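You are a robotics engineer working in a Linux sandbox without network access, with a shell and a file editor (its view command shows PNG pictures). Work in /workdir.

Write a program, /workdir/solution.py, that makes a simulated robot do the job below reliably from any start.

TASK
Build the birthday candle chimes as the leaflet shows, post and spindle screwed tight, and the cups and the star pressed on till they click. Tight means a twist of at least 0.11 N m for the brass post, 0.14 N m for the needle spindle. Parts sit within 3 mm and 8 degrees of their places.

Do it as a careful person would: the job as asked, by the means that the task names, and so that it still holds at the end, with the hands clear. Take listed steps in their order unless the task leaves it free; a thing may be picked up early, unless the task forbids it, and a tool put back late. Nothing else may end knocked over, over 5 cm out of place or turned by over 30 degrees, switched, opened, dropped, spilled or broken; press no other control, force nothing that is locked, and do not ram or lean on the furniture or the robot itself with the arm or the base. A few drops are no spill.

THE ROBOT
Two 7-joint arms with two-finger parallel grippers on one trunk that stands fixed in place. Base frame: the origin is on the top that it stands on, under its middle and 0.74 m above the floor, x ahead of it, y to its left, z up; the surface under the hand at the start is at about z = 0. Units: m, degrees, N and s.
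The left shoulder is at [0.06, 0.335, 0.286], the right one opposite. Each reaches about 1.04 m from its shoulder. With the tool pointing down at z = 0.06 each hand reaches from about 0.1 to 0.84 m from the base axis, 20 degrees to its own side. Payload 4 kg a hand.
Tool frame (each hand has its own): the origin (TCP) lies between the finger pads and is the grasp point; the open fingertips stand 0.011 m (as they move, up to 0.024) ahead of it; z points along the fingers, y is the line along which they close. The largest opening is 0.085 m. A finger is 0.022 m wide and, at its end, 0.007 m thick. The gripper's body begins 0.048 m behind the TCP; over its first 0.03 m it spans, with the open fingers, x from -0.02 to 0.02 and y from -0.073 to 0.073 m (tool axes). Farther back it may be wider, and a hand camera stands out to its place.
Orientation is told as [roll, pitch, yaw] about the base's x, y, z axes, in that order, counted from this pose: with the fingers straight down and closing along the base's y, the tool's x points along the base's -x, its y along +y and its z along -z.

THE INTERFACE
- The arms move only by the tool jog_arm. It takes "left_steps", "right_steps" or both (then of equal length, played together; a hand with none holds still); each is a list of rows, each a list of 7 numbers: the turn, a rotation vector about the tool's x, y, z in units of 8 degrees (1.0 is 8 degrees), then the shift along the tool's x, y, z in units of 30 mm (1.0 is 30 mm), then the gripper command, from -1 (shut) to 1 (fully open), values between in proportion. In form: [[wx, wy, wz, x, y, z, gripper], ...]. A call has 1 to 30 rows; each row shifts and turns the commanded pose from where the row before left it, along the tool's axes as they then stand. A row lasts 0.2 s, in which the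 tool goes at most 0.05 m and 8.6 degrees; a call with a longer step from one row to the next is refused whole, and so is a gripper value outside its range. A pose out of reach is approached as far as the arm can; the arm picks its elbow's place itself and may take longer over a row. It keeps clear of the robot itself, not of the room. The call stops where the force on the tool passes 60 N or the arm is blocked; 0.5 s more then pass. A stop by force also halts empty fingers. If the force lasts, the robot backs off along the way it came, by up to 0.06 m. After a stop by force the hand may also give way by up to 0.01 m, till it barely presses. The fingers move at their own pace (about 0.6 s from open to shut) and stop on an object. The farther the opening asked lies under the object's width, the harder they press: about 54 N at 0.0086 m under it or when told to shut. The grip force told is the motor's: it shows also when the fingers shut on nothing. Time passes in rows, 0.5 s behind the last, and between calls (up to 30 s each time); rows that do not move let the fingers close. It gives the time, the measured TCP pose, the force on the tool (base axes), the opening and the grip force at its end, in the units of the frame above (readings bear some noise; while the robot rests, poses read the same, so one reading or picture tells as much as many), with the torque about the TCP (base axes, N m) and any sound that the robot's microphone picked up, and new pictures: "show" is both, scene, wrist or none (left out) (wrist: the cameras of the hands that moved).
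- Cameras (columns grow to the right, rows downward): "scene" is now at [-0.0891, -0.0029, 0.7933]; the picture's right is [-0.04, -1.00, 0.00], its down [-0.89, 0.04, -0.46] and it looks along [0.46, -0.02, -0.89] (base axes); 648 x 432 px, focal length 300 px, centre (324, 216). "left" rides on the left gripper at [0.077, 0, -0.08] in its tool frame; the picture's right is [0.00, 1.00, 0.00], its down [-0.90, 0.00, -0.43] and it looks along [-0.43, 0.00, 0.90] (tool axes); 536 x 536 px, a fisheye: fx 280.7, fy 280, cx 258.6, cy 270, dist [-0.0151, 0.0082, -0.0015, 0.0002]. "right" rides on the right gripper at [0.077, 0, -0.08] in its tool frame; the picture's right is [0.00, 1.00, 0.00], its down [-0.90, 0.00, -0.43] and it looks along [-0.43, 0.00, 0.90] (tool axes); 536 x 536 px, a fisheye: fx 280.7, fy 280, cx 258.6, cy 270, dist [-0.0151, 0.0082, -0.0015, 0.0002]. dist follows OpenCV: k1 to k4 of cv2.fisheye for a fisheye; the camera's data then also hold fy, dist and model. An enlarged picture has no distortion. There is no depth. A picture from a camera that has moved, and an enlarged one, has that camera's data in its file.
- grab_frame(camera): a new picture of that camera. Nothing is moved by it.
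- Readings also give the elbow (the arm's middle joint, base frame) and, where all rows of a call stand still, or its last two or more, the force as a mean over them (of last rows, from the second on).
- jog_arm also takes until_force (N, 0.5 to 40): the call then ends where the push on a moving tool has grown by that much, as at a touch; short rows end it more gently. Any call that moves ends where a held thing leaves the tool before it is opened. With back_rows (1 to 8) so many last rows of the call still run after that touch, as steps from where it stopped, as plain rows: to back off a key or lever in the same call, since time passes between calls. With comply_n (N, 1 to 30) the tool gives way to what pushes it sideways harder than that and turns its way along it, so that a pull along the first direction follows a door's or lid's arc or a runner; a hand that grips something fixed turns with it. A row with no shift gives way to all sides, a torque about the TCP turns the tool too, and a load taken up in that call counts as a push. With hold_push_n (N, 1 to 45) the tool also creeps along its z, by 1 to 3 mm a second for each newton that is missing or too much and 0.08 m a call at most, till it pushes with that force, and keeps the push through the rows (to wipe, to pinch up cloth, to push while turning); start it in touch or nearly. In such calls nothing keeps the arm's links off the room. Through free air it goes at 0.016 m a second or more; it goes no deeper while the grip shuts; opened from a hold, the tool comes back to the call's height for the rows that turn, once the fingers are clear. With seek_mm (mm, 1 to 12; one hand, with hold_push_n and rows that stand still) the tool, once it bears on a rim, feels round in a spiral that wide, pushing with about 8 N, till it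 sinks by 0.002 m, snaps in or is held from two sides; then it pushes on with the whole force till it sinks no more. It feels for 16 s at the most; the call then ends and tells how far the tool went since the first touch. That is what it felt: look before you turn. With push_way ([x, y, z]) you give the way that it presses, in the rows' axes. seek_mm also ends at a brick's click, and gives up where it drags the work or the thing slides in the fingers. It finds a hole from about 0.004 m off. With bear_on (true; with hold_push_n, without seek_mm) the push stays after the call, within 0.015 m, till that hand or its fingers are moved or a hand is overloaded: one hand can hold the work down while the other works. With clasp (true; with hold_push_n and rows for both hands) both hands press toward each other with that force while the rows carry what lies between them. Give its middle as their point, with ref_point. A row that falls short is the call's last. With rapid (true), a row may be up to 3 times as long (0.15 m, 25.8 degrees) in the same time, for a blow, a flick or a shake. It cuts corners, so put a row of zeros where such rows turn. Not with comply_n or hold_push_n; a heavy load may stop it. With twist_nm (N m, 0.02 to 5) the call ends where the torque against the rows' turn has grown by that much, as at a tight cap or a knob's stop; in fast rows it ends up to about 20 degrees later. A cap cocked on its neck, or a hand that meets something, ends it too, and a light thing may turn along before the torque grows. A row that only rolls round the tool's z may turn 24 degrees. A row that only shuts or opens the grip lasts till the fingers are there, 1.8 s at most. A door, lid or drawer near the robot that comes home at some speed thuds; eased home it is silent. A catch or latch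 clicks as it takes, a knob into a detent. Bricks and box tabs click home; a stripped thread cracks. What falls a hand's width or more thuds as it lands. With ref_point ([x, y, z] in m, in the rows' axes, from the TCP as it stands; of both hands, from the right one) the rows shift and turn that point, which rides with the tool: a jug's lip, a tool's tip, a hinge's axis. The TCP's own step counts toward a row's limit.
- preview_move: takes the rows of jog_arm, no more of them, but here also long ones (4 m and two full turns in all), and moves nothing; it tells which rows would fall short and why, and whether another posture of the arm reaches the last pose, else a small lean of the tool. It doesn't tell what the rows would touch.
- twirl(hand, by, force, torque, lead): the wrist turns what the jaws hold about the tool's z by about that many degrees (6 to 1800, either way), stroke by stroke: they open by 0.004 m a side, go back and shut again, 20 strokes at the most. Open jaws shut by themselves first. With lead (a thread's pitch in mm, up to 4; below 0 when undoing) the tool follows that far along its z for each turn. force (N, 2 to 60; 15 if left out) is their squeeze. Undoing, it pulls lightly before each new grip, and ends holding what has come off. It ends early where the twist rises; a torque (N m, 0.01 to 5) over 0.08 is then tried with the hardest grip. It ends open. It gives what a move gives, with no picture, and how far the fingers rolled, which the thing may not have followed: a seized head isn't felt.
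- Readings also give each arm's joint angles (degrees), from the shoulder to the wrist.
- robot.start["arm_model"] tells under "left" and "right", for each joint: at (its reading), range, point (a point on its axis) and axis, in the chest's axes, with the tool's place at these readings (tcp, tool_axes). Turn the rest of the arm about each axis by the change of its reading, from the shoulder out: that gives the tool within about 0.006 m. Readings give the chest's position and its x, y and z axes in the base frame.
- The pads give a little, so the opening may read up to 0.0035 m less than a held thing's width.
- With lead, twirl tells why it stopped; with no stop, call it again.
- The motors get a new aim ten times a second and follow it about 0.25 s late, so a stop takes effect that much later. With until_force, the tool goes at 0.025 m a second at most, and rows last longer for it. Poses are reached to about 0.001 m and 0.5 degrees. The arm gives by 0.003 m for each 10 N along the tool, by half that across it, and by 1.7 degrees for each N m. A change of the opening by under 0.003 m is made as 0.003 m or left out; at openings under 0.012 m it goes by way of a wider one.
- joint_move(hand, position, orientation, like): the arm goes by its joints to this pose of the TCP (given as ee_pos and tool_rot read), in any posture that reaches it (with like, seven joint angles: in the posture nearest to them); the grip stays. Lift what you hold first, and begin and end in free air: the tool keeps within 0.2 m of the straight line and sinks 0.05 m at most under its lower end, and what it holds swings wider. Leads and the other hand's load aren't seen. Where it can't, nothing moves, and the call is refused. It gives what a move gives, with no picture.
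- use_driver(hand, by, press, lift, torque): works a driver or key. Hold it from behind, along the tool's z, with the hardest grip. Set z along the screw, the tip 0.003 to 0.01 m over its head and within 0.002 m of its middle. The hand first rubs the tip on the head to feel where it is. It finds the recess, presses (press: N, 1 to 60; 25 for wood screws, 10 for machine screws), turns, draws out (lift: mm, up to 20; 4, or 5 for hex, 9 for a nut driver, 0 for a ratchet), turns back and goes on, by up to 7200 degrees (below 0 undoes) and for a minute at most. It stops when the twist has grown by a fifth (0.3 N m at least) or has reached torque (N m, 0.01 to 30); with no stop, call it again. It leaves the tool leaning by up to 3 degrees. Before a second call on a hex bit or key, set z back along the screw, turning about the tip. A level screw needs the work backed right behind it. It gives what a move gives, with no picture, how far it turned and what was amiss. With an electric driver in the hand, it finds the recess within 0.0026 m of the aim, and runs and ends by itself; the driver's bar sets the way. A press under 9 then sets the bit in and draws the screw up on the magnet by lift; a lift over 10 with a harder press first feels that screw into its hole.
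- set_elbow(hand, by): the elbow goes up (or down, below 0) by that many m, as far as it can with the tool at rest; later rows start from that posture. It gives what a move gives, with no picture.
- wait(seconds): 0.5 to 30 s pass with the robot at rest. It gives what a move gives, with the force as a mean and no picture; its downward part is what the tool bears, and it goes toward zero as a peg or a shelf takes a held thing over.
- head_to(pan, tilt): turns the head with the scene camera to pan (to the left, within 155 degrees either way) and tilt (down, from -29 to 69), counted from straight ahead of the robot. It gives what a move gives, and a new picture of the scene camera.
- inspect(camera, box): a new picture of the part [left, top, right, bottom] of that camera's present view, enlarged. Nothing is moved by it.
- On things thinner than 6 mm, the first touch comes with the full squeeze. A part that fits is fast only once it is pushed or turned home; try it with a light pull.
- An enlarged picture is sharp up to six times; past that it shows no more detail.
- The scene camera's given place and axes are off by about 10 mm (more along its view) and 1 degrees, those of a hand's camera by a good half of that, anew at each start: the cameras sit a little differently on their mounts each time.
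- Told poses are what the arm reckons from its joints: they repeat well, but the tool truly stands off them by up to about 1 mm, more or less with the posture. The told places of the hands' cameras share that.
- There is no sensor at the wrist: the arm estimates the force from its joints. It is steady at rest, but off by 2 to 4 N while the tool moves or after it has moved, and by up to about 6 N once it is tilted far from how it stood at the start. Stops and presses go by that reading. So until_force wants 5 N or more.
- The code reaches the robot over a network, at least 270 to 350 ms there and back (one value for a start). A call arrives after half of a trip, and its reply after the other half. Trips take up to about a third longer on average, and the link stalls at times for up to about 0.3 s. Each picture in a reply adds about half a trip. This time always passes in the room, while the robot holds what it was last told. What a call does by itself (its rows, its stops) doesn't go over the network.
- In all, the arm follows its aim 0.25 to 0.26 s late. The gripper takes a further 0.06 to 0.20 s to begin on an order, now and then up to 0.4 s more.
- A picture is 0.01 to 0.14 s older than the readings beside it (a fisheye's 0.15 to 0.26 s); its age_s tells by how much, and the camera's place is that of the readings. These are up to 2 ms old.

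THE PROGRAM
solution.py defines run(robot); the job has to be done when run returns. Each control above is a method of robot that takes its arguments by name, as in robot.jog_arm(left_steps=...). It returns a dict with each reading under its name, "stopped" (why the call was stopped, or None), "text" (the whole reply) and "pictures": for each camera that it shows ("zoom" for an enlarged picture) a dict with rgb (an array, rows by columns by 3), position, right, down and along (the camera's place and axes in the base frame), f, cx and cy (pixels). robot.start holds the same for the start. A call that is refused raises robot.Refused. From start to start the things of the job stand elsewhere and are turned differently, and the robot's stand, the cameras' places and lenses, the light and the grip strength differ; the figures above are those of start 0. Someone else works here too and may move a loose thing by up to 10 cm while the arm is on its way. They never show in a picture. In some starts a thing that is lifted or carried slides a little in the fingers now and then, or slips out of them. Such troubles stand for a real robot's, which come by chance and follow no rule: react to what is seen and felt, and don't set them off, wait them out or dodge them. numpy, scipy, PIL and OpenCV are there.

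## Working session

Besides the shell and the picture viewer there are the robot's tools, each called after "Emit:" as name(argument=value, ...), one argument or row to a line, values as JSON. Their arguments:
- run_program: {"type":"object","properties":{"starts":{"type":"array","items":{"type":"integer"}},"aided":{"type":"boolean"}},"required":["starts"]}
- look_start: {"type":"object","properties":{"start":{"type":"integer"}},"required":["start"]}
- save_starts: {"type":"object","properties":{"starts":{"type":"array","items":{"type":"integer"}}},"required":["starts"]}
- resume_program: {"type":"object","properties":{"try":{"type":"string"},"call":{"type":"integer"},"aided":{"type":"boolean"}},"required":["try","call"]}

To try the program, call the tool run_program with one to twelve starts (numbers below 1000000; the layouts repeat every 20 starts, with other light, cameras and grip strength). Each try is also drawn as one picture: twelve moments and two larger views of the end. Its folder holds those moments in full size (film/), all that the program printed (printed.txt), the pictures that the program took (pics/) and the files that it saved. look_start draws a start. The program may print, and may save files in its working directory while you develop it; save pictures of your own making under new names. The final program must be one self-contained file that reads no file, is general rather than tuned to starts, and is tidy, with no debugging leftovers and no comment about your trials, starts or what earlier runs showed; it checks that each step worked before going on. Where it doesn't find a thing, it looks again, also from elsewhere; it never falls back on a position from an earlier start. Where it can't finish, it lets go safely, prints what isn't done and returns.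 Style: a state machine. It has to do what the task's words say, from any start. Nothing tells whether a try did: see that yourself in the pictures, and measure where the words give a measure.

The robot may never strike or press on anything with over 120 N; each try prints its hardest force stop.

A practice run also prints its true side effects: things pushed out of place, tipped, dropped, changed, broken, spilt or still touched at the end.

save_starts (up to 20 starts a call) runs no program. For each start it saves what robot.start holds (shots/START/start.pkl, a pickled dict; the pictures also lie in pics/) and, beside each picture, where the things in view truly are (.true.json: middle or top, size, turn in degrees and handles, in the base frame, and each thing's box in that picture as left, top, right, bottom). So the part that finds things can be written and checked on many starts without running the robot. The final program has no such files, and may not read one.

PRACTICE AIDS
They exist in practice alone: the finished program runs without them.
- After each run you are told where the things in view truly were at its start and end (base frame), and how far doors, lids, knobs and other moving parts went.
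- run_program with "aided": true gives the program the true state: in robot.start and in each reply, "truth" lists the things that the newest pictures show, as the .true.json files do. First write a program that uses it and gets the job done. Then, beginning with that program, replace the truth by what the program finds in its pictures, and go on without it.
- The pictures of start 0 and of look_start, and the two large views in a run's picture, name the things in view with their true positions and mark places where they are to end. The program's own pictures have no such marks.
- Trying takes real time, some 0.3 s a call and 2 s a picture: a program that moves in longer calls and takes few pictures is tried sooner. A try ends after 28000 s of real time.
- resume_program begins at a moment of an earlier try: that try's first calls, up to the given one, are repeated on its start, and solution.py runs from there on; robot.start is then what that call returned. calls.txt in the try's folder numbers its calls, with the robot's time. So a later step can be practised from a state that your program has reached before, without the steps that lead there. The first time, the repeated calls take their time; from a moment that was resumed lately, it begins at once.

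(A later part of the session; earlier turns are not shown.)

```bash
cd /workdir && cat dev/src/g_hand.py dev/src/h_plan.py
```

```text
# The hands

class Trouble(Exception):
    """Something did not go as planned."""


def fingertip(opening):
    """How many mm the fingertips stand ahead of the TCP."""
    return np.interp(opening, [21, 38, 60, 85], [23.5, 22.7, 19.1, 10.9])


class Hand:
    """Boxes in the tool's frame that hold the hand between two openings, its load and all that is behind them.

    A box is given by its least and greatest x, its least and greatest y to either side, and its front.
    """

    def __init__(self, closed, opened, load=None):
        inner, outer, tip = closed / 2, opened / 2, fingertip(closed)
        boxes = [(-11, 11, inner, outer + 7.5, tip), (-7.5, 7.5, inner, outer + 14, tip - 6.5),
                 (-14, 14, inner, outer + 32, tip - 38), (-22, 22, -77, 77, -46),
                 (-58, 102, -20, 20, -78), (-42, 42, -42, 42, -95), (-47, 82, -52, 52, -126)]
        self.boxes = np.array(boxes, np.float32) * MM
        if load is not None:
            (left, _, _), (right, side, front) = load.min(0), np.maximum(load, load * [1, -1, 1]).max(0)
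            self.boxes = np.vstack([self.boxes, np.float32([left, right, -side, side, front])])
        self.corners = np.array([(x, side * y, box[4]) for box in self.boxes
                                 for x in box[:2] for y in box[2:4] for side in (1, -1)])

    def corners_at(self, tools):
        return self.corners @ np.swapaxes(tools[..., :3, :3], -1, -2) + tools[..., None, :3, 3]

    def gaps(self, tools, points):
        """For each pose of the tool, how far the nearest of the points lies outside the boxes."""
        gaps, points = [], np.float32(points.T)
        for some in np.array_split(np.float32(tools), len(tools) // 20 + 1):
            x, y, z = np.moveaxis(np.swapaxes(some[:, :3, :3], 1, 2) @ (points - some[:, :3, 3:]), 1, 0)
            y = np.abs(y)
            outside = (functools.reduce(np.maximum, (x0 - x, x - x1, y0 - y, y - y1, z - front))
                       for x0, x1, y0, y1, front in self.boxes)
            gaps.append(functools.reduce(np.minimum, outside).min(1, initial=1))
        return np.concatenate(gaps)

    def hides(self, points, eye):
        hidden = np.zeros(len(points), bool)
        for (x0, x1, y0, y1, front), side in itertools.product(self.boxes[:4], (1, -1)):
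            near, far, _ = through_box(points, eye, np.array([x0 - MM, side * (y0 - MM / 2), -0.08]),
                                       np.array([x1 + MM, side * (y1 + MM), front + MM]))
            hidden |= far > near
        return hidden


def crowding(margin):
    """No cost from a margin of 1 upward, and an endless one where there is no margin."""
    return np.where(margin > 0, 2 * (1 - np.minimum(margin, 1)) ** 2, np.inf)


def lean_and_yaw(tool):
    lean = swing(-Z, tool[:3, 2])
    return lean, heading(Rotation.from_rotvec(-lean).apply(-tool[:3, 0]))


def stepped(start, end, shift, turn):
    """Poses on the straight way to the end, at most so many mm and degrees apart."""
    twist, (far, round_) = between(start, end), apart(start, end)
    count = max(1, math.ceil(far / shift), math.ceil(round_ / turn))
    return [nudge(start, twist * k / count) for k in range(1, count + 1)]


class Arm:
    UPPER, FORE, HAND = 0.421, 0.3145, 0.3095
    CRUISE = 0.125

    def __init__(self, robot, side):
        self.robot, self.side, self.sign = robot, side, 1 if side == "left" else -1
        self.shoulder = np.array([0.06, 0.335 * self.sign, 0.286])
        self.home = frame([0.3, 0.55 * self.sign, 0.34]) @ turned("z", 180) @ DOWN
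        self.opening, self.load, self.held, self.snapped, self.calibrated = 85, None, None, False, False
        self.note(robot.start)
        self.lens = robot.start["pictures"][side]
        axes = Rotation.from_matrix(np.transpose([self.lens[axis] for axis in ("right", "down", "along")]))
        self.camera = inv(self.pose) @ frame(self.lens["position"], axes.as_matrix())

    def note(self, reply):
        """Takes in a reply's readings."""
        def reading(name):
            return np.array(reply[f"{self.side}_{name}"], float)

        self.pose = frame(reading("ee_pos"), rot("xyz", reading("tool_rot"))) @ DOWN
        self.width, self.squeeze = reading("width") / MM, reading("finger_force")
        self.force, self.torque = reading("contact_force"), reading("ft_torque")
        self.roll = self.sign * reading("joint angles")[6]
        self.snapped |= bool(re.search(r"heard:.*(snap|click)", reply.get("text", "")))
        if self.load:
            self.load.pose = self.pose @ self.held
            if not self.holds(self.load.kind.grip):
                lost, self.load = self.load, None
                raise Trouble(f"the {lost.kind.name} has left the fingers")

    def holds(self, grip):
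        return self.squeeze > 5 and abs(self.width - grip.width) < 3

    def take(self, part):
        """Counts the part as held. Closing has centred it between the fingers."""
        grip = part.kind.grip
        self.load, self.held = part, inv(self.pose) @ part.pose
        self.held[1, 3] -= apply(self.held, (grip.low + grip.high) / 2 * MM * Z)[1]

    @property
    def hand(self):
        return Hand(self.width, self.width, apply(self.held, self.load.kind.shape.points) if self.load else None)

    # Moving

    def row(self, turn=(0, 0, 0), shift=(0, 0, 0), opening=None):
        grip = (self.opening if opening is None else opening) / 42.5 - 1
        return [float(value) for value in (*np.divide(turn, 8), *np.divide(shift, 30), grip)]

    def rows(self, path, shift, turn):
        poses = [self.pose]
        for end in path:
            poses += stepped(poses[-1], end, shift, turn)
        twists = (between(HERE, inv(a) @ b) for a, b in zip(poses, poses[1:]))
        return [self.row(np.degrees(twist[3:]), twist[:3] / MM) for twist in twists]

    def jog(self, rows, **options):
        """Plays the rows. Tells why they were stopped, if they were."""
        for first in range(0, len(rows), 30):
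            reply = self.robot.jog_arm(**{f"{self.side}_steps": rows[first:first + 30]}, **options)
            self.note(reply)
            if reply["stopped"]:
                return reply["stopped"]
        return None

    def move(self, *path, pace=46):
        stopped = self.jog(self.rows(path, pace, 8.3))
        if stopped or max(apart(self.pose, path[-1])) > 5:
            raise Trouble(f"the {self.side} hand did not get there: {stopped or 'it fell short'}")

    def feel(self, goal, pace, force):
        """Goes toward the goal till the tool touches something. Tells whether it did."""
        return bool(self.jog(self.rows([goal], pace, 2), until_force=force))

    def push(self, force, **options):
        """Presses straight down."""
        self.jog([self.row()] * 5, hold_push_n=force, push_way=(-self.pose[2, :3]).tolist(), **options)

    def open_to(self, opening):
        if opening != self.opening:
            self.opening = opening
            self.jog([self.row()])

    def let_go(self, opening):
        self.load = None
        self.open_to(opening)

    def back_off(self, distance):
        self.move(self.pose @ at(0, 0, -distance), pace=15)

    def twist_about(self, axis):
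        """The torque on the resting tool about an upright axis through the point."""
        return (self.torque + np.cross(self.pose[:3, 3] - axis, self.force))[2]

    # Finding the way

    def wrist(self, tools):
        return tools[..., :3, 3] - self.HAND * tools[..., :3, 2] - self.shoulder

    def wrist_angles(self, tools):
        """How far the wrist is bent and rolled when the elbow is up."""
        wrist = self.wrist(tools)
        reach, way = norm(wrist, axis=-1, keepdims=True), unit(wrist)
        along = (self.UPPER ** 2 - self.FORE ** 2 + reach ** 2) / (2 * reach)
        forearm = wrist - along * way - unit(Z - way * way[..., 2:]) * np.sqrt(np.maximum(self.UPPER ** 2 - along ** 2, 0))
        hinge = np.cross(tools[..., :3, 2], forearm)
        return angle(forearm, tools[..., :3, 2]), heading([(hinge * tools[..., :3, k]).sum(-1) for k in (1, 0)])

    def strain(self, tools):
        """How awkward each pose of the tool is for the arm; endless where it is out of reach."""
        wrist, (bend, roll) = self.wrist(tools), self.wrist_angles(tools)
        reach = norm(wrist, axis=-1)
        margins = [(reach - 0.25) / 0.06, (0.73 - reach) / 0.07, (112 - bend) / 25, bend / 30, (165 - abs(roll)) / 45,
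                   (norm(wrist[..., :2], axis=-1) - 0.04) / 0.12,
                   (wrist[..., 0] + np.maximum(self.sign * wrist[..., 1] - 0.1, 0)) / 0.15]
        return crowding(np.array(margins)).sum(0)

    def arc(self, start, end):
        """Poses that carry the wrist round the shoulder, turning the way that keeps its roll in range."""
        (lean, yaw), (last_lean, last_yaw) = lean_and_yaw(start), lean_and_yaw(end)
        first, last = (complex(*self.wrist(pose)[:2]) for pose in (start, end))
        arcs = []
        for turn in wrap(last_yaw - yaw) + np.array([0, 360, -360]):
            poses = []
            for share in np.linspace(0, 1, 9):
                leaning = Rotation.from_rotvec(lean + share * (last_lean - lean)).as_matrix()
                pose = frame(turn=leaning @ rot("z", yaw + share * turn)) @ DOWN
                wrist = first * (last / first) ** share
                pose[:3, 3] = self.shoulder + [wrist.real, wrist.imag, 0] + self.HAND * pose[:3, 2]
                pose[2, 3] = start[2, 3] + share * (end[2, 3] - start[2, 3])
                poses.append(pose)
            rolls = np.unwrap(self.wrist_angles(np.array(poses))[1], period=360)
            arcs.append((abs(self.roll + rolls[-1] - rolls[0]) + abs(turn) / 20, poses))
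        return np.array(min(arcs, key=lambda arc: arc[0])[1])

    def way_up(self, tool, obstacles):
        """The pose, or one behind it, from which the hand can rise clear of things."""
        backs = [tool @ at(0, 0, -distance) for distance in (0, 30, 60, 100)]
        for pose in backs:
            column = np.array([raised(pose, height) for height in np.arange(0.01, 0.2, 0.02)])
            if self.hand.gaps(column, obstacles).min() > 0.008 or angle(tool[:3, 2], -Z) < 3:
                return pose
        return backs[-1]

    def way(self, goal, obstacles):
        """Poses that lead up, over the things and down to the goal."""
        start, end, hand = self.way_up(self.pose, obstacles), self.way_up(goal, obstacles), self.hand
        arc = self.arc(start, end)
        arc[:, 2, 3] += np.maximum(self.CRUISE - hand.corners_at(arc)[..., 2].min(1), 0)
        for height in np.arange(0.1, 0.44, 0.02):
            arc[:, 2, 3] = np.maximum(arc[:, 2, 3], height)
            poses = np.array([pose for a, b in zip(arc, arc[1:]) for pose in stepped(a, b, 25, 12)] + [arc[0]])
            if hand.gaps(poses, obstacles[obstacles[:, 2] > 0.09]).min() > 0.015:
                break
        path = [self.pose]
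        for pose in start, *arc, end, goal:
            if max(apart(path[-1], pose)) > 12 or pose is goal:
                path.append(pose)
        return path[1:]

    def reaches(self, *path):
        try:
            preview = self.robot.preview_move(**{f"{self.side}_steps": self.rows(path, 1000, 90)})
        except self.robot.Refused:
            return False
        return "every row is in reach" in preview["text"]

    def unwind(self, obstacles):
        """Brings the arm back into its elbow-up posture, high above the table."""
        high = self.way_up(self.pose, obstacles)
        self.jog(self.rows([high, raised(high, max(0, 0.38 - high[2, 3]))], 46, 8.3))
        place = self.shoulder * [1, 1, 0] + [0.28, 0, 0.4]
        self.note(self.robot.joint_move(hand=self.side, position=place.tolist(), orientation=[0, 0, 180],
                                        like=[0, 20, 0, 90, 0, 70, 0]))

    def travel(self, goal, obstacles):
        path = self.way(goal, obstacles)
        if not self.reaches(*path):
            self.unwind(obstacles)
            path = self.way(goal, obstacles)
            if not self.reaches(*path):
                raise Trouble(f"the {self.side} arm finds no way there")
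        self.move(*path)

    # Looking

    def vantages(self, spot, distance, slant=0):
        """Poses of the upright tool from all round that put the camera so far from the spot, the easiest first."""
        seen = self.camera[:3, 3] + distance * rot("y", -slant) @ Z
        tools = np.array([frame(spot) @ turned("z", yaw) @ DOWN @ frame(-seen) for yaw in range(0, 360, 20)])
        return tools[np.argsort(self.strain(tools) + abs(self.wrist_angles(tools)[1] - self.roll) / 200)]

    def look(self, spot, span):
        """An enlarged picture of what lies about the spot."""
        local = apply(inv(self.pose @ self.camera), spot)
        rays = (local[:2] + ring(span / 2 * math.sqrt(2), [45, 135, 225, 315])) / max(local[2], 0.02)
        pixels = unit(rays) * np.arctan(norm(rays, axis=1, keepdims=True)) * self.lens["f"] + (self.lens["cx"], self.lens["cy"])
        size = min(self.lens["rgb"].shape[:2])
        half = int(np.clip(np.abs(pixels - pixels.mean(0)).mean(), size / 12, size / 2))
        column, row = np.clip(pixels.mean(0), half, size - half).astype(int).tolist()
        reply = self.robot.inspect(camera=self.side, box=[column - half, row - half, column + half, row + half])
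        picture = reply["pictures"]["zoom"]
        return View(picture["rgb"], self.pose @ self.camera, picture["f"], (picture["cx"] - 0.5, picture["cy"] - 0.5),
                    [(Hand(self.width, self.width), self.pose)])


# Planning grasps

ROOM = 9  # how many mm wider than a part the fingers open
NEAR = 35  # how many mm short of a part the hand stops for a last look
TURNS = np.arange(0, 360, 15)
SLANTS = range(-30, 91, 15)


def grasp(grip, turn, slant, across, depth):
    """The tool's pose in a part's frame.

    The tool is turned about the part's axis and slanted from it. The middle of the gripped
    stretch lies so many mm across the pads and so deep between them.
    """
    return (at(0, 0, (grip.low + grip.high) / 2) @ turned("yz", [slant, turn]) @ DOWN
            @ at(-across, 0, depth - fingertip(grip.width)))


def from_the_top(grip, turn):
    return grasp(grip, turn, 0, 0, (grip.high - grip.low) / 2)


@functools.cache
def grasps(kind, slants):
    """The tool's poses in the part's frame by turn and style, and what each costs for being a poor hold."""
    grip, points = kind.grip, kind.shape.points
    stretch = np.linspace(grip.low, grip.high, 20)[:, None] * MM * Z
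    styles, costs = [], []
    for slant, across, depth in itertools.product(slants, (0, -4, 4, -7, 7, -9, 9), (2, 3, 4.5, 6, 8, 12)):
        style = grasp(grip, 0, slant, across, depth)
        x, _, z = apply(inv(style), stretch).T / MM
        inset = np.minimum(11 - np.abs(x), fingertip(grip.width) - z)
        covered = np.clip(inset / 4, 0, 1).mean() * max(1, (grip.high - grip.low) / 16)
        if covered > 0.3:
            styles.append(style)
            costs.append(2 * max(0, 1 - covered) + (across / 12) ** 2 + 0.3 * (slant < 0))
    tools = np.array([turned("z", turn) for turn in TURNS])[:, None] @ styles
    hand, gaps = Hand(grip.width + 6, grip.width + ROOM), np.full(tools.shape[:2], -1.0)
    for row, turn in enumerate(TURNS):
        if turn in grip.turns:
            own = apply(turned("z", -turn), points)
            own[np.abs(own[:, 1]) < (grip.width / 2 + 0.3) * MM, 1] = 0
            gaps[row] = hand.gaps(np.array(styles), own) if kind.period or not row else gaps[0]
    return tools, costs + crowding((gaps - 0.3 * MM) / (2 * MM))


class Surroundings:
    """What the hand has to keep clear of."""

    def __init__(self, things, cards):
        self.things = things
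        points = np.vstack([np.zeros((0, 3)), *(thing.points for thing in things)])
        self.sides = np.array([points[:, 1].min(initial=0) - 0.02, points[:, 1].max(initial=0) + 0.02])
        self.points = np.vstack([points[points[:, 2] > 2 * MM], cards])
        self.coarse = self.points[np.unique(np.round(self.points / 0.008), axis=0, return_index=True)[1]]

    def near(self, spot):
        """The points that a hand at the spot could meet: all close ones, and fewer of the tall far ones."""
        distances = norm(self.coarse - spot, axis=1)
        far = (distances > 0.05) & (distances < 0.3) & (self.coarse[:, 2] > max(0.026, spot[2] - 0.04))
        return np.vstack([self.points[norm(self.points - spot, axis=1) < 0.055], self.coarse[far]])

    def costs(self, arm, grip, tools, costs=0):
        """What it costs to have the hand on a part at each of the poses; endless where it cannot be.

        Nothing is known of the table beyond the kit's sides, so the hand keeps high there if it can.
        """
        hand, lean = Hand(grip.width, grip.width + ROOM), angle(tools[..., :3, 2], -Z)
        corners = hand.corners_at(tools)
        beyond = np.maximum(self.sides[0] - corners[..., 1], corners[..., 1] - self.sides[1]) * (corners[..., 2] < 0.14)
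        costs = (costs + arm.strain(tools) + np.where(lean < 80, (lean / 50) ** 2, np.inf)
                 + (beyond.max(-1).clip(0) / 0.05) ** 2 + ((0.08 - corners[..., 0].min(-1)).clip(0) / 0.05) ** 2)
        gaps = corners[..., 2].min(-1)
        hopeful = (gaps > 0) & np.isfinite(costs)
        if hopeful.any():
            spot = apply(tools[hopeful][costs[hopeful].argmin()], 0.015 * Z)
            heights = corners[hopeful][..., 2] - ground(self.things, corners[hopeful])
            gaps[hopeful] = np.minimum(heights.min(-1), hand.gaps(tools[hopeful], self.near(spot)))
        return costs + crowding(hopeful * (gaps - 0.7 * MM) / (3.5 * MM))


def best_apart(costs, tools, count):
    """The indices of up to so many cheap poses, no two of them turned nearly alike."""
    costs = costs.copy()
    for _ in range(count):
        best = np.unravel_index(costs.argmin(), costs.shape)
        if np.isfinite(costs[best]):
            yield best
            costs[(tools[..., :3, :3] * tools[best][:3, :3]).sum((-1, -2)) > 1 + 2 * math.cos(math.radians(25))] = np.inf


def spins(kind):
    """Which turns about its axis a part may have in its seat."""
    return TURNS % 90 == 0 if kind.period else TURNS >= 0


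def plans(arm, part, seat, around):
    """Grasps that suit both where the part lies and its seat, the best first, each with the tool's pose at the seat."""
    tools, costs = grasps(part.kind, SLANTS)
    picks, places = part.pose @ tools, seat.pose @ tools
    picking = around.costs(arm, part.kind.grip, picks, costs)
    placing = around.costs(arm, part.kind.grip, places, np.where(np.isfinite(picking.min(0)), 0, np.inf))
    first, last = arm.wrist_angles(picks)[1], arm.wrist_angles(places)[1]
    both = picking[:, None] + placing + (abs(first - arm.roll)[:, None] + abs(last - first[:, None])) / 400
    turns = np.arange(len(TURNS))
    both[~spins(part.kind)[turns - turns[:, None]]] = np.inf
    for turn, style in best_apart(both.min(1), picks, 5):
        yield tools[turn, style], places[both[turn, :, style].argmin(), style]
```

```bash
cd /workdir && cat dev/survey_exp.py; echo -------; cat /tmp/s6.py; echo -------; cat /tmp/p1.py; echo ------; cat /tmp/p2.py; echo -----; cat dev/recorder.py; echo ----; cat dev/data.py; cat dev/ed.py; cat dev/logs.py
```

```text
def wrap(a): return (a+180)%360-180
SH={'left':np.array([0.06,0.335,0.286]),'right':np.array([0.06,-0.335,0.286])}
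def wrist(T): return T[:3,3]-0.3095*T[:3,2]
def j7(h,T):
    d=wrist(T)-SH[h]; L=np.linalg.norm(d); u=d/L; a=(0.421**2-0.3145**2+L*L)/(2*L); n=np.array([0,0,1.])-u*u[2]; n/=np.linalg.norm(n)
    f=d-a*u-n*np.sqrt(max(0.421**2-a*a,0)); b=np.cross(f,T[:3,2])
    return np.degrees(np.arctan2(-b@T[:3,0],-b@T[:3,1]))
def swing(v): return Rot.from_rotvec(v).as_matrix()
def split(T):
    b=-T[:3,2]; ax=np.cross([0,0,1.],b); s=np.linalg.norm(ax); v=ax/(s+1e-9)*np.arctan2(s,b[2]); M=swing(-v)@T[:3,:3]@DOWN
    return v,np.degrees(np.arctan2(M[1,0],M[0,0]))
def arc(h,A,B,turns,n=5):
    (va,ya),(vb,yb)=split(A),split(B); pa,pb=(wrist(T)-SH[h] for T in (A,B)); ca,cb=complex(*pa[:2]),complex(*pb[:2]); out=[]
    for t in np.linspace(0,1,n+1)[1:]:
        R=swing(va+t*(vb-va))@rot('z',ya+t*(wrap(yb-ya)+360*turns))@DOWN
        c=(abs(ca)+t*(abs(cb)-abs(ca)))*np.exp(1j*(np.angle(ca)+t*(np.angle(cb)-np.angle(ca))))
        p=SH[h]+[c.real,c.imag,0]+0.3095*R[:,2]; p[2]=A[2,3]+t*(B[2,3]-A[2,3]); out.append(frame(p,R))
    return out
def transit(A,B,lift=None):
    a=A.aim if lift is None else up(A.aim,max(0,lift-A.aim[2,3])); now=A['joint angles'][6]*(-1 if A.h=='right' else 1); opts=[]
    for turns in (0,1,-1):
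        path=[a]+arc(A.h,a,B,turns,6); j=np.unwrap([j7(A.h,T) for T in path],period=360); opts.append((abs(now+j[-1]-j[0]),path))
    opts.sort(key=lambda o:o[0])
    for _,path in opts[:2]:
        if A.ok(*path):
            A.go(*path,step=0.048); return True
        print('  no:',A.why[:200])
    return False
def window(A,Pt,size):
    q=(inv(A.pose@CAM)@[*Pt,1])[:3]; k=size/2/q[2]; c=q[:2]/q[2]+k*np.array([[-1,-1],[1,-1],[-1,1],[1,1]]); r=np.linalg.norm(c,axis=1,keepdims=True)
    uv=c*np.arctan(r)/r*280+[258.6,270]; m=uv.mean(0); half=max(45,(np.abs(uv-m)).mean()); m=np.clip(m,half,536-half)
    return A.r.inspect(camera=A.h,box=[int(m[0]-half),int(m[1]-half),int(m[0]+half),int(m[1]+half)])
def run(robot):
    global x_
    x=x_=X(robot); L,R=x.L,x.R
    base=[t for t in (robot.start['truth']['things'] if isinstance(robot.start['truth'],dict) else robot.start['truth']) if 'base' in t['name']][0]['centre']; B=np.array([*base[:2],0.02])
    for A,y in ((L,0.42),(R,0.),(R,-0.43)):
        if not transit(A,P([0.283,y,0.33],[0,0,180]),0.3): A.jm(P([0.283,y,0.33],[0,0,180]))
        for dx in (0.2,0.43):
            for dy in (-0.125,0.125): window(A,[dx,y+dy,0],0.3 if dx<0.3 else 0.25)
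    robot.grab_frame(camera='scene'); robot.inspect(camera='scene',box=[162,40,486,256])
    for A,park in ((L,0.55),(R,-0.55)):
        az=np.degrees(np.arctan2(*(B-SH[A.h])[1::-1]))
        for rel,tilt,d in [(-95,15,0.27),(-30,-8,0.27),(30,0,0.19),(95,15,0.27)]:
            Rm=rot('z',az+180+rel)@rot('y',-tilt)@DOWN
            T=lookpose(B,d,R2rpy(Rm),10)
            if T[2,3]<0.14: T=lookpose(B,d+0.14-T[2,3],R2rpy(Rm),10)
            if transit(A,T): window(A,B,0.2)
        if A is L: transit(A,P([0.3,park,0.33],[0,0,180]),0.25)
-------
exec(open('/workdir/dev/data.py').read())
import time
from multiprocessing import Pool
TP=pickle.load(open('/workdir/dev/true_poses.pkl','rb'))
def work(s):
    S=[Sight(v,np.array([0.33,y]),0.27) for v,y in zip(stations(s),(0.42,0,-0.43))]; known=[]; out=f'{s}'; T0=time.time()
    for kind in (BASE,BRACKET,WHEEL,POST,CANDLE,BELL,CUP,SPINDLE,STAR):
        t0=time.time(); tr=true_of(s,kind); F=discover(kind,kind.count,kind.usual,S,known); out+=f' |{kind.name[:4]}'
        if len(F)<kind.count: out+=' MISSING'
        errs=[]
        for t,views in F:
            f=locate(kind,t.pose,views,known); t.pose=f.pose; known.append(t)
        if kind is BRACKET and F: known.append(holder_under(BOARD,F[0][0].pose,S,known))
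        if kind is CANDLE and len(F)>1:
            a,b=max(itertools.combinations([t.pose[:3,3] for t,_ in F],2),key=lambda p:norm(p[0]-p[1])); known.append(holder_under(RACK,frame((a+b)/2,rot('z',heading(b-a))),S,known))
        for t,views in F:
            if kind is CANDLE: t.pose=locate(kind,t.pose,views,[k for k in known if k is not t]).pose; t.pose[2,3]+=0.0035
            q=min(tr,key=lambda q:norm(t.middle[:2]-q['centre'][:2])); errs.append((norm(t.middle[:2]-q['centre'][:2])*1e3,(t.middle[2]-q['centre'][2])*1e3,angle(t.pose[:3,2],Z)-q['tilt']))
            if kind is CANDLE: t.pose[2,3]-=0.0035
        if errs:
            e=np.array(errs); e=e[np.abs(e).argmax(0),range(3)]; out+=' %.0f %.0f %.0f'%tuple(e)+('!' if e[0]>6 or abs(e[1])>5 or abs(e[2])>8 else '')
    return out+f'  {time.time()-T0:.0f}s',([(t.kind.name,t.pose) for t in known],np.vstack([x.card_points() for x in S]))
if __name__=='__main__':
    with Pool(2) as pool:
        R={}
        for s,(o,k) in zip(sorted(RUNS),pool.imap(work,sorted(RUNS))): print(o,flush=True); R[s]=k
    pickle.dump(R,open('/workdir/dev/found.pkl','wb'))
-------
exec(open('/workdir/dev/data.py').read())
import time
from multiprocessing import Pool
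R=pickle.load(open('/workdir/dev/found.pkl','rb')); K={k.name:k for k in (BASE,BRACKET,WHEEL,POST,CANDLE,BELL,CUP,SPINDLE,STAR,BOARD,RACK)}
class Rb: start=pickle.load(open('/workdir/shots/0/start.pkl','rb'))
def work(s):
    T=[Thing(K[n],p.copy()) for n,p in R[s][0]]; cards=R[s][1]; base=T[0]; arms=[Arm(Rb,'left'),Arm(Rb,'right')]; out=f'{s:2d}'; t0=time.time()
    for t in T:
        if not t.kind.period:
            ax=t.pose[:3,2]; t.pose=frame(t.pose[:3,3],rot('yz',[angle(ax,Z),heading(ax)]))
    for a in arms: a.roll=0
    for step in STEPS:
        out+=' |'+step.kind.name[:3]
        for seat in [Seat(step,c,n) for c in T if c.kind is step.carrier for n in range(len(step.places))]:
            part=[t for t in T if t.kind is step.kind and not t.seat][0]; around=Surroundings([t for t in T if t is not part],cards)
            order=sorted(arms,key=lambda a:max(norm((p-a.shoulder)[:2]) for p in (part.middle,base.middle))); res='-NONE'; pose=seat.pose
            for k,a in enumerate(order):
                P=next(plans(a,part,seat,around),None)
                if P:
                    g,pl=P; pk=part.pose@g; c=[around.costs(a,part.kind.grip,x[None])[0] for x in (pk,pl)]; pose=pl@inv(g)
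                    res=' '+('*' if k else '')+a.side[0]+('%.0f/%.0f'%(angle(pk[:3,2],-Z),angle(pl[:3,2],-Z)) if max(angle(pk[:3,2],-Z),angle(pl[:3,2],-Z))>5 else '')+('(%.1f,%.1f)'%tuple(c) if max(c)>1.5 else ''); break
            out+=res; part.seat=seat; part.pose=pose if step.kind.period else seat.pose
    return out+f' {time.time()-t0:.0f}s'
if __name__=='__main__':
    with Pool(2) as pool:
        for o in pool.imap(work,sorted(R)): print(o,flush=True)
------
exec(open('/tmp/p1.py').read().split('def work')[0])
def diag(s,name,idx=None):
    T=[Thing(K[n],p.copy()) for n,p in R[s][0]]; cards=R[s][1]; base=T[0]; arms=[Arm(Rb,'left'),Arm(Rb,'right')]
    for t in T:
        if not t.kind.period:
            ax=t.pose[:3,2]; t.pose=frame(t.pose[:3,3],rot('yz',[angle(ax,Z),heading(ax)]))
    for step in STEPS:
        for seat in [Seat(step,c,n) for c in T if c.kind is step.carrier for n in range(len(step.places))]:
            part=[t for t in T if t.kind is step.kind and not t.seat][0]
            if step.kind.name==name:
                around=Surroundings([t for t in T if t is not part],cards); tools,costs=grasps(part.kind,SLANTS); o=f'{s} {name} {part.middle} tilt {angle(part.pose[:3,2],Z):.0f} head {heading(part.pose[:3,2]):.0f} base {base.middle[:2]}'
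                for a in arms:
                    a.roll=0; pk=part.pose@tools; pl=seat.pose@tools; c1=around.costs(a,part.kind.grip,pk,costs); c2=around.costs(a,part.kind.grip,pl)
                    c0=Surroundings([t for t in T if t is not part],cards[:0]).costs(a,part.kind.grip,pk,costs)
                    o+=f'\n    {a.side} strain {np.min(a.strain(pk)+costs):.1f} pick {c1.min():.1f} nocards {c0.min():.1f} place {c2.min():.1f} both {(c1.min(0)+c2.min(0)).min():.1f}'
                    sl=np.round(angle(tools[0,:,:3,2],-Z)); o+='  pick slants '+str(np.unique(sl[np.isfinite(c1.min(0))]).astype(int))+' place '+str(np.unique(sl[np.isfinite(c2.min(0))]).astype(int))
                if next(plans(arms[0],part,seat,around),None) is None and next(plans(arms[1],part,seat,around),None) is None: print(o)
            part.seat=seat; part.pose=seat.pose
for a in [(2,'cup'),(4,'cup'),(5,'cup'),(8,'cup'),(4,'bell'),(11,'bell'),(15,'bell'),(5,'spindle'),(8,'spindle'),(9,'spindle'),(6,'star'),(7,'star'),(9,'star'),(10,'star')]: diag(*a)
-----


import pickle as _pickle, time as _time
class Recorder:
    def __init__(self, robot):
        self._robot, self.start, self.Refused = robot, robot.start, robot.Refused
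        self._file = open('log.pkl', 'wb'); self._note('start', {}, robot.start)
    def _note(self, name, args, reply):
        slim = dict(reply)
        if slim.get('pictures'):
            slim['pictures'] = {k: {a: b for a, b in p.items() if a != 'rgb'} for k, p in slim['pictures'].items()}
        _pickle.dump((name, args, slim, _time.time(), _time.process_time()), self._file); self._file.flush()
    def __getattr__(self, name):
        def call(**args):
            try:
                reply = getattr(self._robot, name)(**args)
            except self.Refused as refusal:
                self._note(name, args, {'refused': str(refusal)}); raise
            self._note(name, args, reply)
            return reply
        return call
_run = run
def run(robot):
    _run(Recorder(robot))
----
import sys,glob,json,pickle; sys.path.insert(0,'/workdir/dev')
from logs import load,rgb
from mont import mont
def build(*names):
    src=''.join(open(f).read() for f in sorted(glob.glob('/workdir/dev/src/*.py')) if not names or f.split('/')[-1][0] in names)
    return src
exec(compile(build(),'src','exec'))
np.set_printoptions(suppress=True,linewidth=170,precision=3)
def told(p): return frame(p['position'],Rotation.from_matrix(np.c_[p['right'],p['down'],p['along']]).as_matrix())
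def mk(p,fix=HERE): 
    rgb(p); return View(p['rgb'],told(p)@fix,p['f'],(p['cx']-.5,p['cy']-.5))
RUNS={int(r.split('start')[-1]):r for r in glob.glob('/workdir/runs/01[89]_*')}
def zooms(s): return [r[2]['pictures']['zoom'] for r in load(RUNS[s]) if r[0]=='inspect']
def truths(s):
    th={}
    for c in ['scene','left','right']:
        for t in json.load(open(f'/workdir/shots/{s%20}/pics/000_{c}.true.json'))['things']: th[(t['name'],tuple(t['centre']))]=t
    return list(th.values())
def overheads(s,fix=(HERE,HERE),pixel=0.00075):
    z=zooms(s); return [from_above([mk(p,fix[k>0]) for p in z[4*k:4*k+4]],np.array([0.06,y-0.27]),np.array([0.62,y+0.27]),pixel) for k,y in enumerate((0.42,0,-0.43))]
def overlay(shape,pose,view,img=None,scale=1,col=(0,255,0),gap=None,others=()):
    im=cv2.resize(view.rgb[...,::-1],None,fx=scale,fy=scale,interpolation=cv2.INTER_CUBIC) if img is None else img
    p,_=shape.edges(apply(inv(pose),view.eye),gap or 4*norm(pose[:3,3]-view.eye)/view.focal/scale); P=apply(pose,p); P=P[view.sees(P,others)]
    for u,v in (view.project(P)+.5)*scale-.5: cv2.circle(im,(int(u*16),int(v*16)),10,col,-1,cv2.LINE_AA,4)
    return im

CAM=frame([0.077,0,-0.0804], Rotation.from_matrix(np.array([[0,1,0],[-0.9026,0,-0.4305],[-0.4305,0,0.9026]]).T).as_matrix())
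import os
FIXES=pickle.load(open('/workdir/dev/fixes.pkl','rb'))
def zooms(s):
    last={}; z=[]
    for name,args,rep,*_ in load(RUNS[s]):
        last.update({a:b for a,b in rep.items() if a!='pictures'})
        if name=='inspect':
            h=args['camera']; p=rep['pictures']['zoom']
            if h!='scene': p['tool']=frame(last[h+'_ee_pos'],rot("xyz",last[h+"_tool_rot"])@DOWN[:3,:3])
            z.append(p)
    return z
def mk(p,fix=HERE): return View(rgb(p)['rgb'],p['tool']@CAM@fix,p['f'],(p['cx']-.5,p['cy']-.5))
def stations(s):
    z=zooms(s); return [[mk(p,FIXES[s][k>0]) for p in z[4*k:4*k+4]] for k in range(3)]
NAMES=dict(base='base',post='post',cup='cup',candle='chime candle',bracket='bracket',spindle='spindle',bell='copper bell',wheel='wheel',star='star')
def true_of(s,kind): return [t for t in truths(s) if NAMES[kind.name] in t['name']]
def sub(f,a,b):
    f='/workdir/dev/src/'+f if '/' not in f else f
    s=open(f).read(); assert s.count(a)==1,(f,a[:60],s.count(a)); open(f,'w').write(s.replace(a,b))
import pickle,glob,cv2,numpy as np,os
def load(run, pictures=True):
    out=[]; f=open(run+'/log.pkl','rb')
    while True:
        try: out.append(pickle.load(f))
        except (EOFError,pickle.UnpicklingError): break
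    if pictures:
        import json
        files={}
        for j in sorted(glob.glob(run+'/pics/*.json'),key=lambda s:int(os.path.basename(s).split('_')[0])):
            if not j.endswith('.true.json'):
                d=json.load(open(j)); files.setdefault((os.path.basename(j).split('_')[1][:-5],tuple(np.round(d['position'],4)),round(d['f'],1),round(d['cx'],1),round(d['cy'],1)),[]).append(j[:-5]+'.png')
        for rec in out:
            for k,p in (rec[2].get('pictures') or {}).items():
                l=files.get((k,tuple(np.round(p['position'],4)),round(p['f'],1),round(p['cx'],1),round(p['cy'],1)))
                if l: p['file']=l.pop(0)
    return out
def rgb(p):
    if 'rgb' not in p: p['rgb']=cv2.imread(p['file'])[...,::-1].copy()
    return p
```

```bash
cd /workdir && ls runs runs/*/ | head -150; cat layouts.txt | head -60
```

```text
runs:
002_start1
003_start0
004_start0
005_start0
006_start0
007_start0
008_start0
009_start0
010_start0
011_start0
012_start0
013_start0
014_start0
015_start0
016_start0
017_start0
018_start1
018_start2
018_start3
018_start4
018_start5
018_start6
019_start10
019_start11
019_start12
019_start13
019_start14
019_start15
019_start16
019_start17
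019_start18
019_start7
019_start8
019_start9

runs/002_start1/:
pics

runs/003_start0/:
calls.txt
film
film.png
pics
printed.txt
scene.pkl
scene.png
solution.py
w.pkl
w.png
wz0.pkl
wz0.png
wz1.pkl
wz1.png
wz2.pkl
wz2.png
wz3.pkl
wz3.png
wz4.pkl
wz4.png
z0.pkl
z0.png
z1.pkl
z1.png
z2.pkl
z2.png
z3.pkl
z3.png
z4.pkl
z4.png

runs/004_start0/:
calls.txt
film
film.png
pics
printed.txt
solution.py
w0.pkl
w0.png
w1.pkl
w1.png
w2.pkl
w2.png
w3.pkl
w3.png
wz0.pkl
wz0.png
wz1.pkl
wz1.png
wz2.pkl
wz2.png
wz3.pkl
wz3.png

runs/005_start0/:
base0.pkl
base0.png
base0z.pkl
base0z.png
base1.pkl
base1.png
base1z.pkl
base1z.png
bell0.pkl
bell0.png
bell0z.pkl
bell0z.png
bell1.pkl
bell1.png
bell1z.pkl
bell1z.png
bell20.pkl
bell20.png
bell20z.pkl
bell20z.png
bell21.pkl
bell21.png
bell21z.pkl
bell21z.png
bracket0.pkl
bracket0.png
bracket0z.pkl
bracket0z.png
bracket1.pkl
bracket1.png
bracket1z.pkl
bracket1z.png
calls.txt
film
film.png
pics
post0.pkl
post0.png
post0z.pkl
post0z.png
post1.pkl
post1.png
post1z.pkl
post1z.png
printed.txt
solution.py
spindle0.pkl
spindle0.png
spindle0z.pkl
spindle0z.png
spindle1.pkl
spindle1.png
spindle1z.pkl
spindle1z.png
--- 0 [0.5162, 0.5178, 0.2753] [0.3737, -0.0436, 0.3275] [-2.3, 62.3] [-0.0891 -0.0029  0.7933] 300.5 280.7 280.7 [-0.0001, -0.0001, 0.2856]
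   blue chime base [0.216, 0.05, 0.019] [0.17, 0.17, 0.038] 171.0 0 {}
   brass candle cup [0.182, 0.217, 0.017] [0.036, 0.036, 0.033] 95.0 0 {}
   brass candle cup [0.197, 0.421, 0.017] [0.036, 0.036, 0.033] 106.0 0 {}
   brass candle cup [0.348, 0.437, 0.015] [0.036, 0.036, 0.033] -27.0 41 {}
   brass candle cup [0.441, 0.328, 0.017] [0.036, 0.036, 0.033] -118.0 0 {}
   brass post [0.346, -0.143, 0.061] [0.022, 0.022, 0.097] -97.0 0 {}
   brass vane wheel [0.416, -0.301, 0.053] [0.128, 0.128, 0.094] -91.0 7 {}
   copper bell [0.199, -0.207, 0.016] [0.036, 0.036, 0.02] 64.0 21 {}
   copper bell [0.468, -0.134, 0.016] [0.036, 0.036, 0.02] 99.0 23 {}
   needle spindle [0.234, -0.419, 0.008] [0.022, 0.022, 0.088] 11.0 97 {}
   candle [0.358, 0.387, 0.051] 0   candle [0.361, 0.327, 0.051] 0   candle [0.363, 0.267, 0.051] 0   candle [0.365, 0.207, 0.051] 0   steel bell bracket [0.256, -0.177, 0.039] [0.104, 0.022, 0.034] -97.0 0 {}
   yellow star [0.313, -0.151, 0.018] [0.038, 0.014, 0.048] 92.0 97 {}
--- 1 [0.5349, 0.0954, 0.2666] [0.4702, -0.2716, 0.3429] [-17.1, 57.6] [-0.086  -0.0228  0.7995] 279.1 280.7 280.7 [-0.0001, 0.0001, 0.2858]
   blue chime base [0.384, -0.153, 0.019] [0.17, 0.17, 0.038] -97.0 0 {}
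   brass candle cup [0.14, 0.068, 0.015] [0.036, 0.036, 0.033] -120.0 42 {}
   brass candle cup [0.235, -0.046, 0.017] [0.036, 0.036, 0.033] -103.0 0 {}
   brass candle cup [0.375, 0.229, 0.017] [0.036, 0.036, 0.033] 147.0 0 {}
   brass candle cup [0.478, 0.099, 0.017] [0.036, 0.036, 0.033] -126.0 0 {}
   brass post [0.336, -0.31, 0.061] [0.022, 0.022, 0.097] -91.0 0 {}
   brass vane wheel [0.365, -0.531, 0.053] [0.128, 0.128, 0.094] -17.0 7 {}
   copper bell [0.25, -0.198, 0.01] [0.036, 0.036, 0.02] -64.0 0 {}
   copper bell [0.413, -0.422, 0.022] [0.036, 0.036, 0.02] 28.0 0 {}
   needle spindle [0.185, -0.224, 0.008] [0.022, 0.022, 0.088] -82.0 97 {}
   candle [0.262, 0.023, 0.051] 0   candle [0.281, 0.08, 0.051] 0   candle [0.3, 0.137, 0.051] 0   candle [0.318, 0.194, 0.051] 0   steel bell bracket [0.25, -0.353, 0.039] [0.104, 0.022, 0.034] -91.0 0 {}
   yellow star [0.209, -0.277, 0.006] [0.038, 0.014, 0.048] -60.0 97 {}
--- 2 [0.4231, 0.1801, 0.3212] [0.4351, -0.1484, 0.3253] [-9.2, 63.6] [-0.0917 -0.0111  0.7918] 294.6 280.7 280.7 [-0.0001, -0.0, 0.2859]
   blue chime base [0.219, -0.095, 0.019] [0.17, 0.17, 0.038] -86.0 0 {}
   brass candle cup [0.137, 0.097, 0.017] [0.036, 0.036, 0.033] 0.0 0 {}
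   brass candle cup [0.208, 0.321, 0.017] [0.036, 0.036, 0.033] -61.0 0 {}
   brass candle cup [0.362, 0.141, 0.017] [0.036, 0.036, 0.033] -92.0 0 {}
   brass candle cup [0.426, 0.146, 0.017] [0.036, 0.036, 0.033] -23.0 0 {}
   brass post [0.294, -0.305, 0.061] [0.022, 0.022, 0.097] -94.0 0 {}
   brass vane wheel [0.313, -0.471, 0.065] [0.128, 0.128, 0.094] -94.0 0 {}
   copper bell [0.117, -0.255, 0.01] [0.036, 0.036, 0.02] -47.0 0 {}
   copper bell [0.139, -0.501, 0.01] [0.036, 0.036, 0.02] 93.0 0 {}
   needle spindle [0.415, -0.465, 0.015] [0.022, 0.022, 0.088] 34.0 107 {}
   candle [0.297, 0.044, 0.051] 0   candle [0.304, 0.104, 0.051] 0   candle [0.31, 0.163, 0.051] 0   candle [0.317, 0.223, 0.051] 0   steel bell bracket [0.206, -0.344, 0.039] [0.104, 0.022, 0.034] -94.0 0 {}
   yellow star [0.444, -0.068, 0.006] [0.038, 0.014, 0.048] 131.0 97 {}
--- 3 [0.4619, 0.2854, 0.2497] [0.4506, -0.0913, 0.2532] [3.9, 63.3] [-0.0907  0.0047  0.7921] 296.9 280.7 280.7 [0.0, 0.0001, 0.2858]
   blue chime base [0.211, 0.054, 0.019] [0.17, 0.17, 0.038] 87.0 0 {}
   brass candle cup [0.161, 0.332, 0.015] [0.036, 0.036, 0.033] -101.0 41 {}
   brass candle cup [0.428, 0.396, 0.017] [0.036, 0.036, 0.033] 89.0 0 {}
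   brass candle cup [0.43, 0.304, 0.017] [0.036, 0.036, 0.033] 169.0 0 {}
   brass candle cup [0.45, 0.141, 0.017] [0.036, 0.036, 0.033] 121.0 0 {}
   brass post [0.358, -0.143, 0.061] [0.022, 0.022, 0.097] -98.0 0 {}
   brass vane wheel [0.44, -0.333, 0.053] [0.128, 0.128, 0.094] 98.0 7 {}
   copper bell [0.224, -0.334, 0.022] [0.036, 0.036, 0.02] 9.0 0 {}
   copper bell [0.417, -0.176, 0.022] [0.036, 0.036, 0.02] -155.0 0 {}
   needle spindle [0.383, 0.117, 0.008] [0.022, 0.022, 0.088] 77.0 97 {}
   candle [0.264, 0.233, 0.051] 0   candle [0.286, 0.288, 0.051] 0   candle [0.308, 0.344, 0.051] 0   candle [0.33, 0.4, 0.051] 0   steel bell bracket [0.267, -0.176, 0.039] [0.104, 0.022, 0.034] -98.0 0 {}
   yellow star [0.157, -0.297, 0.006] [0.038, 0.014, 0.048] 162.0 97 {}
--- 4 [0.5196, 0.516, 0.2808] [0.3759, 0.012, 0.2434] [-5.6, 68.8] [-0.0989 -0.0059  0.7859] 305.5 280.7 280.7 [0.0001, -0.0001, 0.2858]
   blue chime base [0.177, 0.052, 0.019] [0.17, 0.17, 0.038] -156.0 0 {}
   brass candle cup [0.209, 0.453, 0.017] [0.036, 0.036, 0.033] -16.0 0 {}
   brass candle cup [0.369, 0.462, 0.017] [0.036, 0.036, 0.033] -161.0 0 {}
   brass candle cup [0.417, 0.383, 0.017] [0.036, 0.036, 0.033] 46.0 0 {}
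   brass candle cup [0.418, 0.271, 0.017] [0.036, 0.036, 0.033] -8.0 0 {}
   brass post [0.347, -0.111, 0.061] [0.022, 0.022, 0.097] -87.0 0 {}
   brass vane wheel [0.448, -0.286, 0.053] [0.128, 0.128, 0.094] -25.0 7 {}
```

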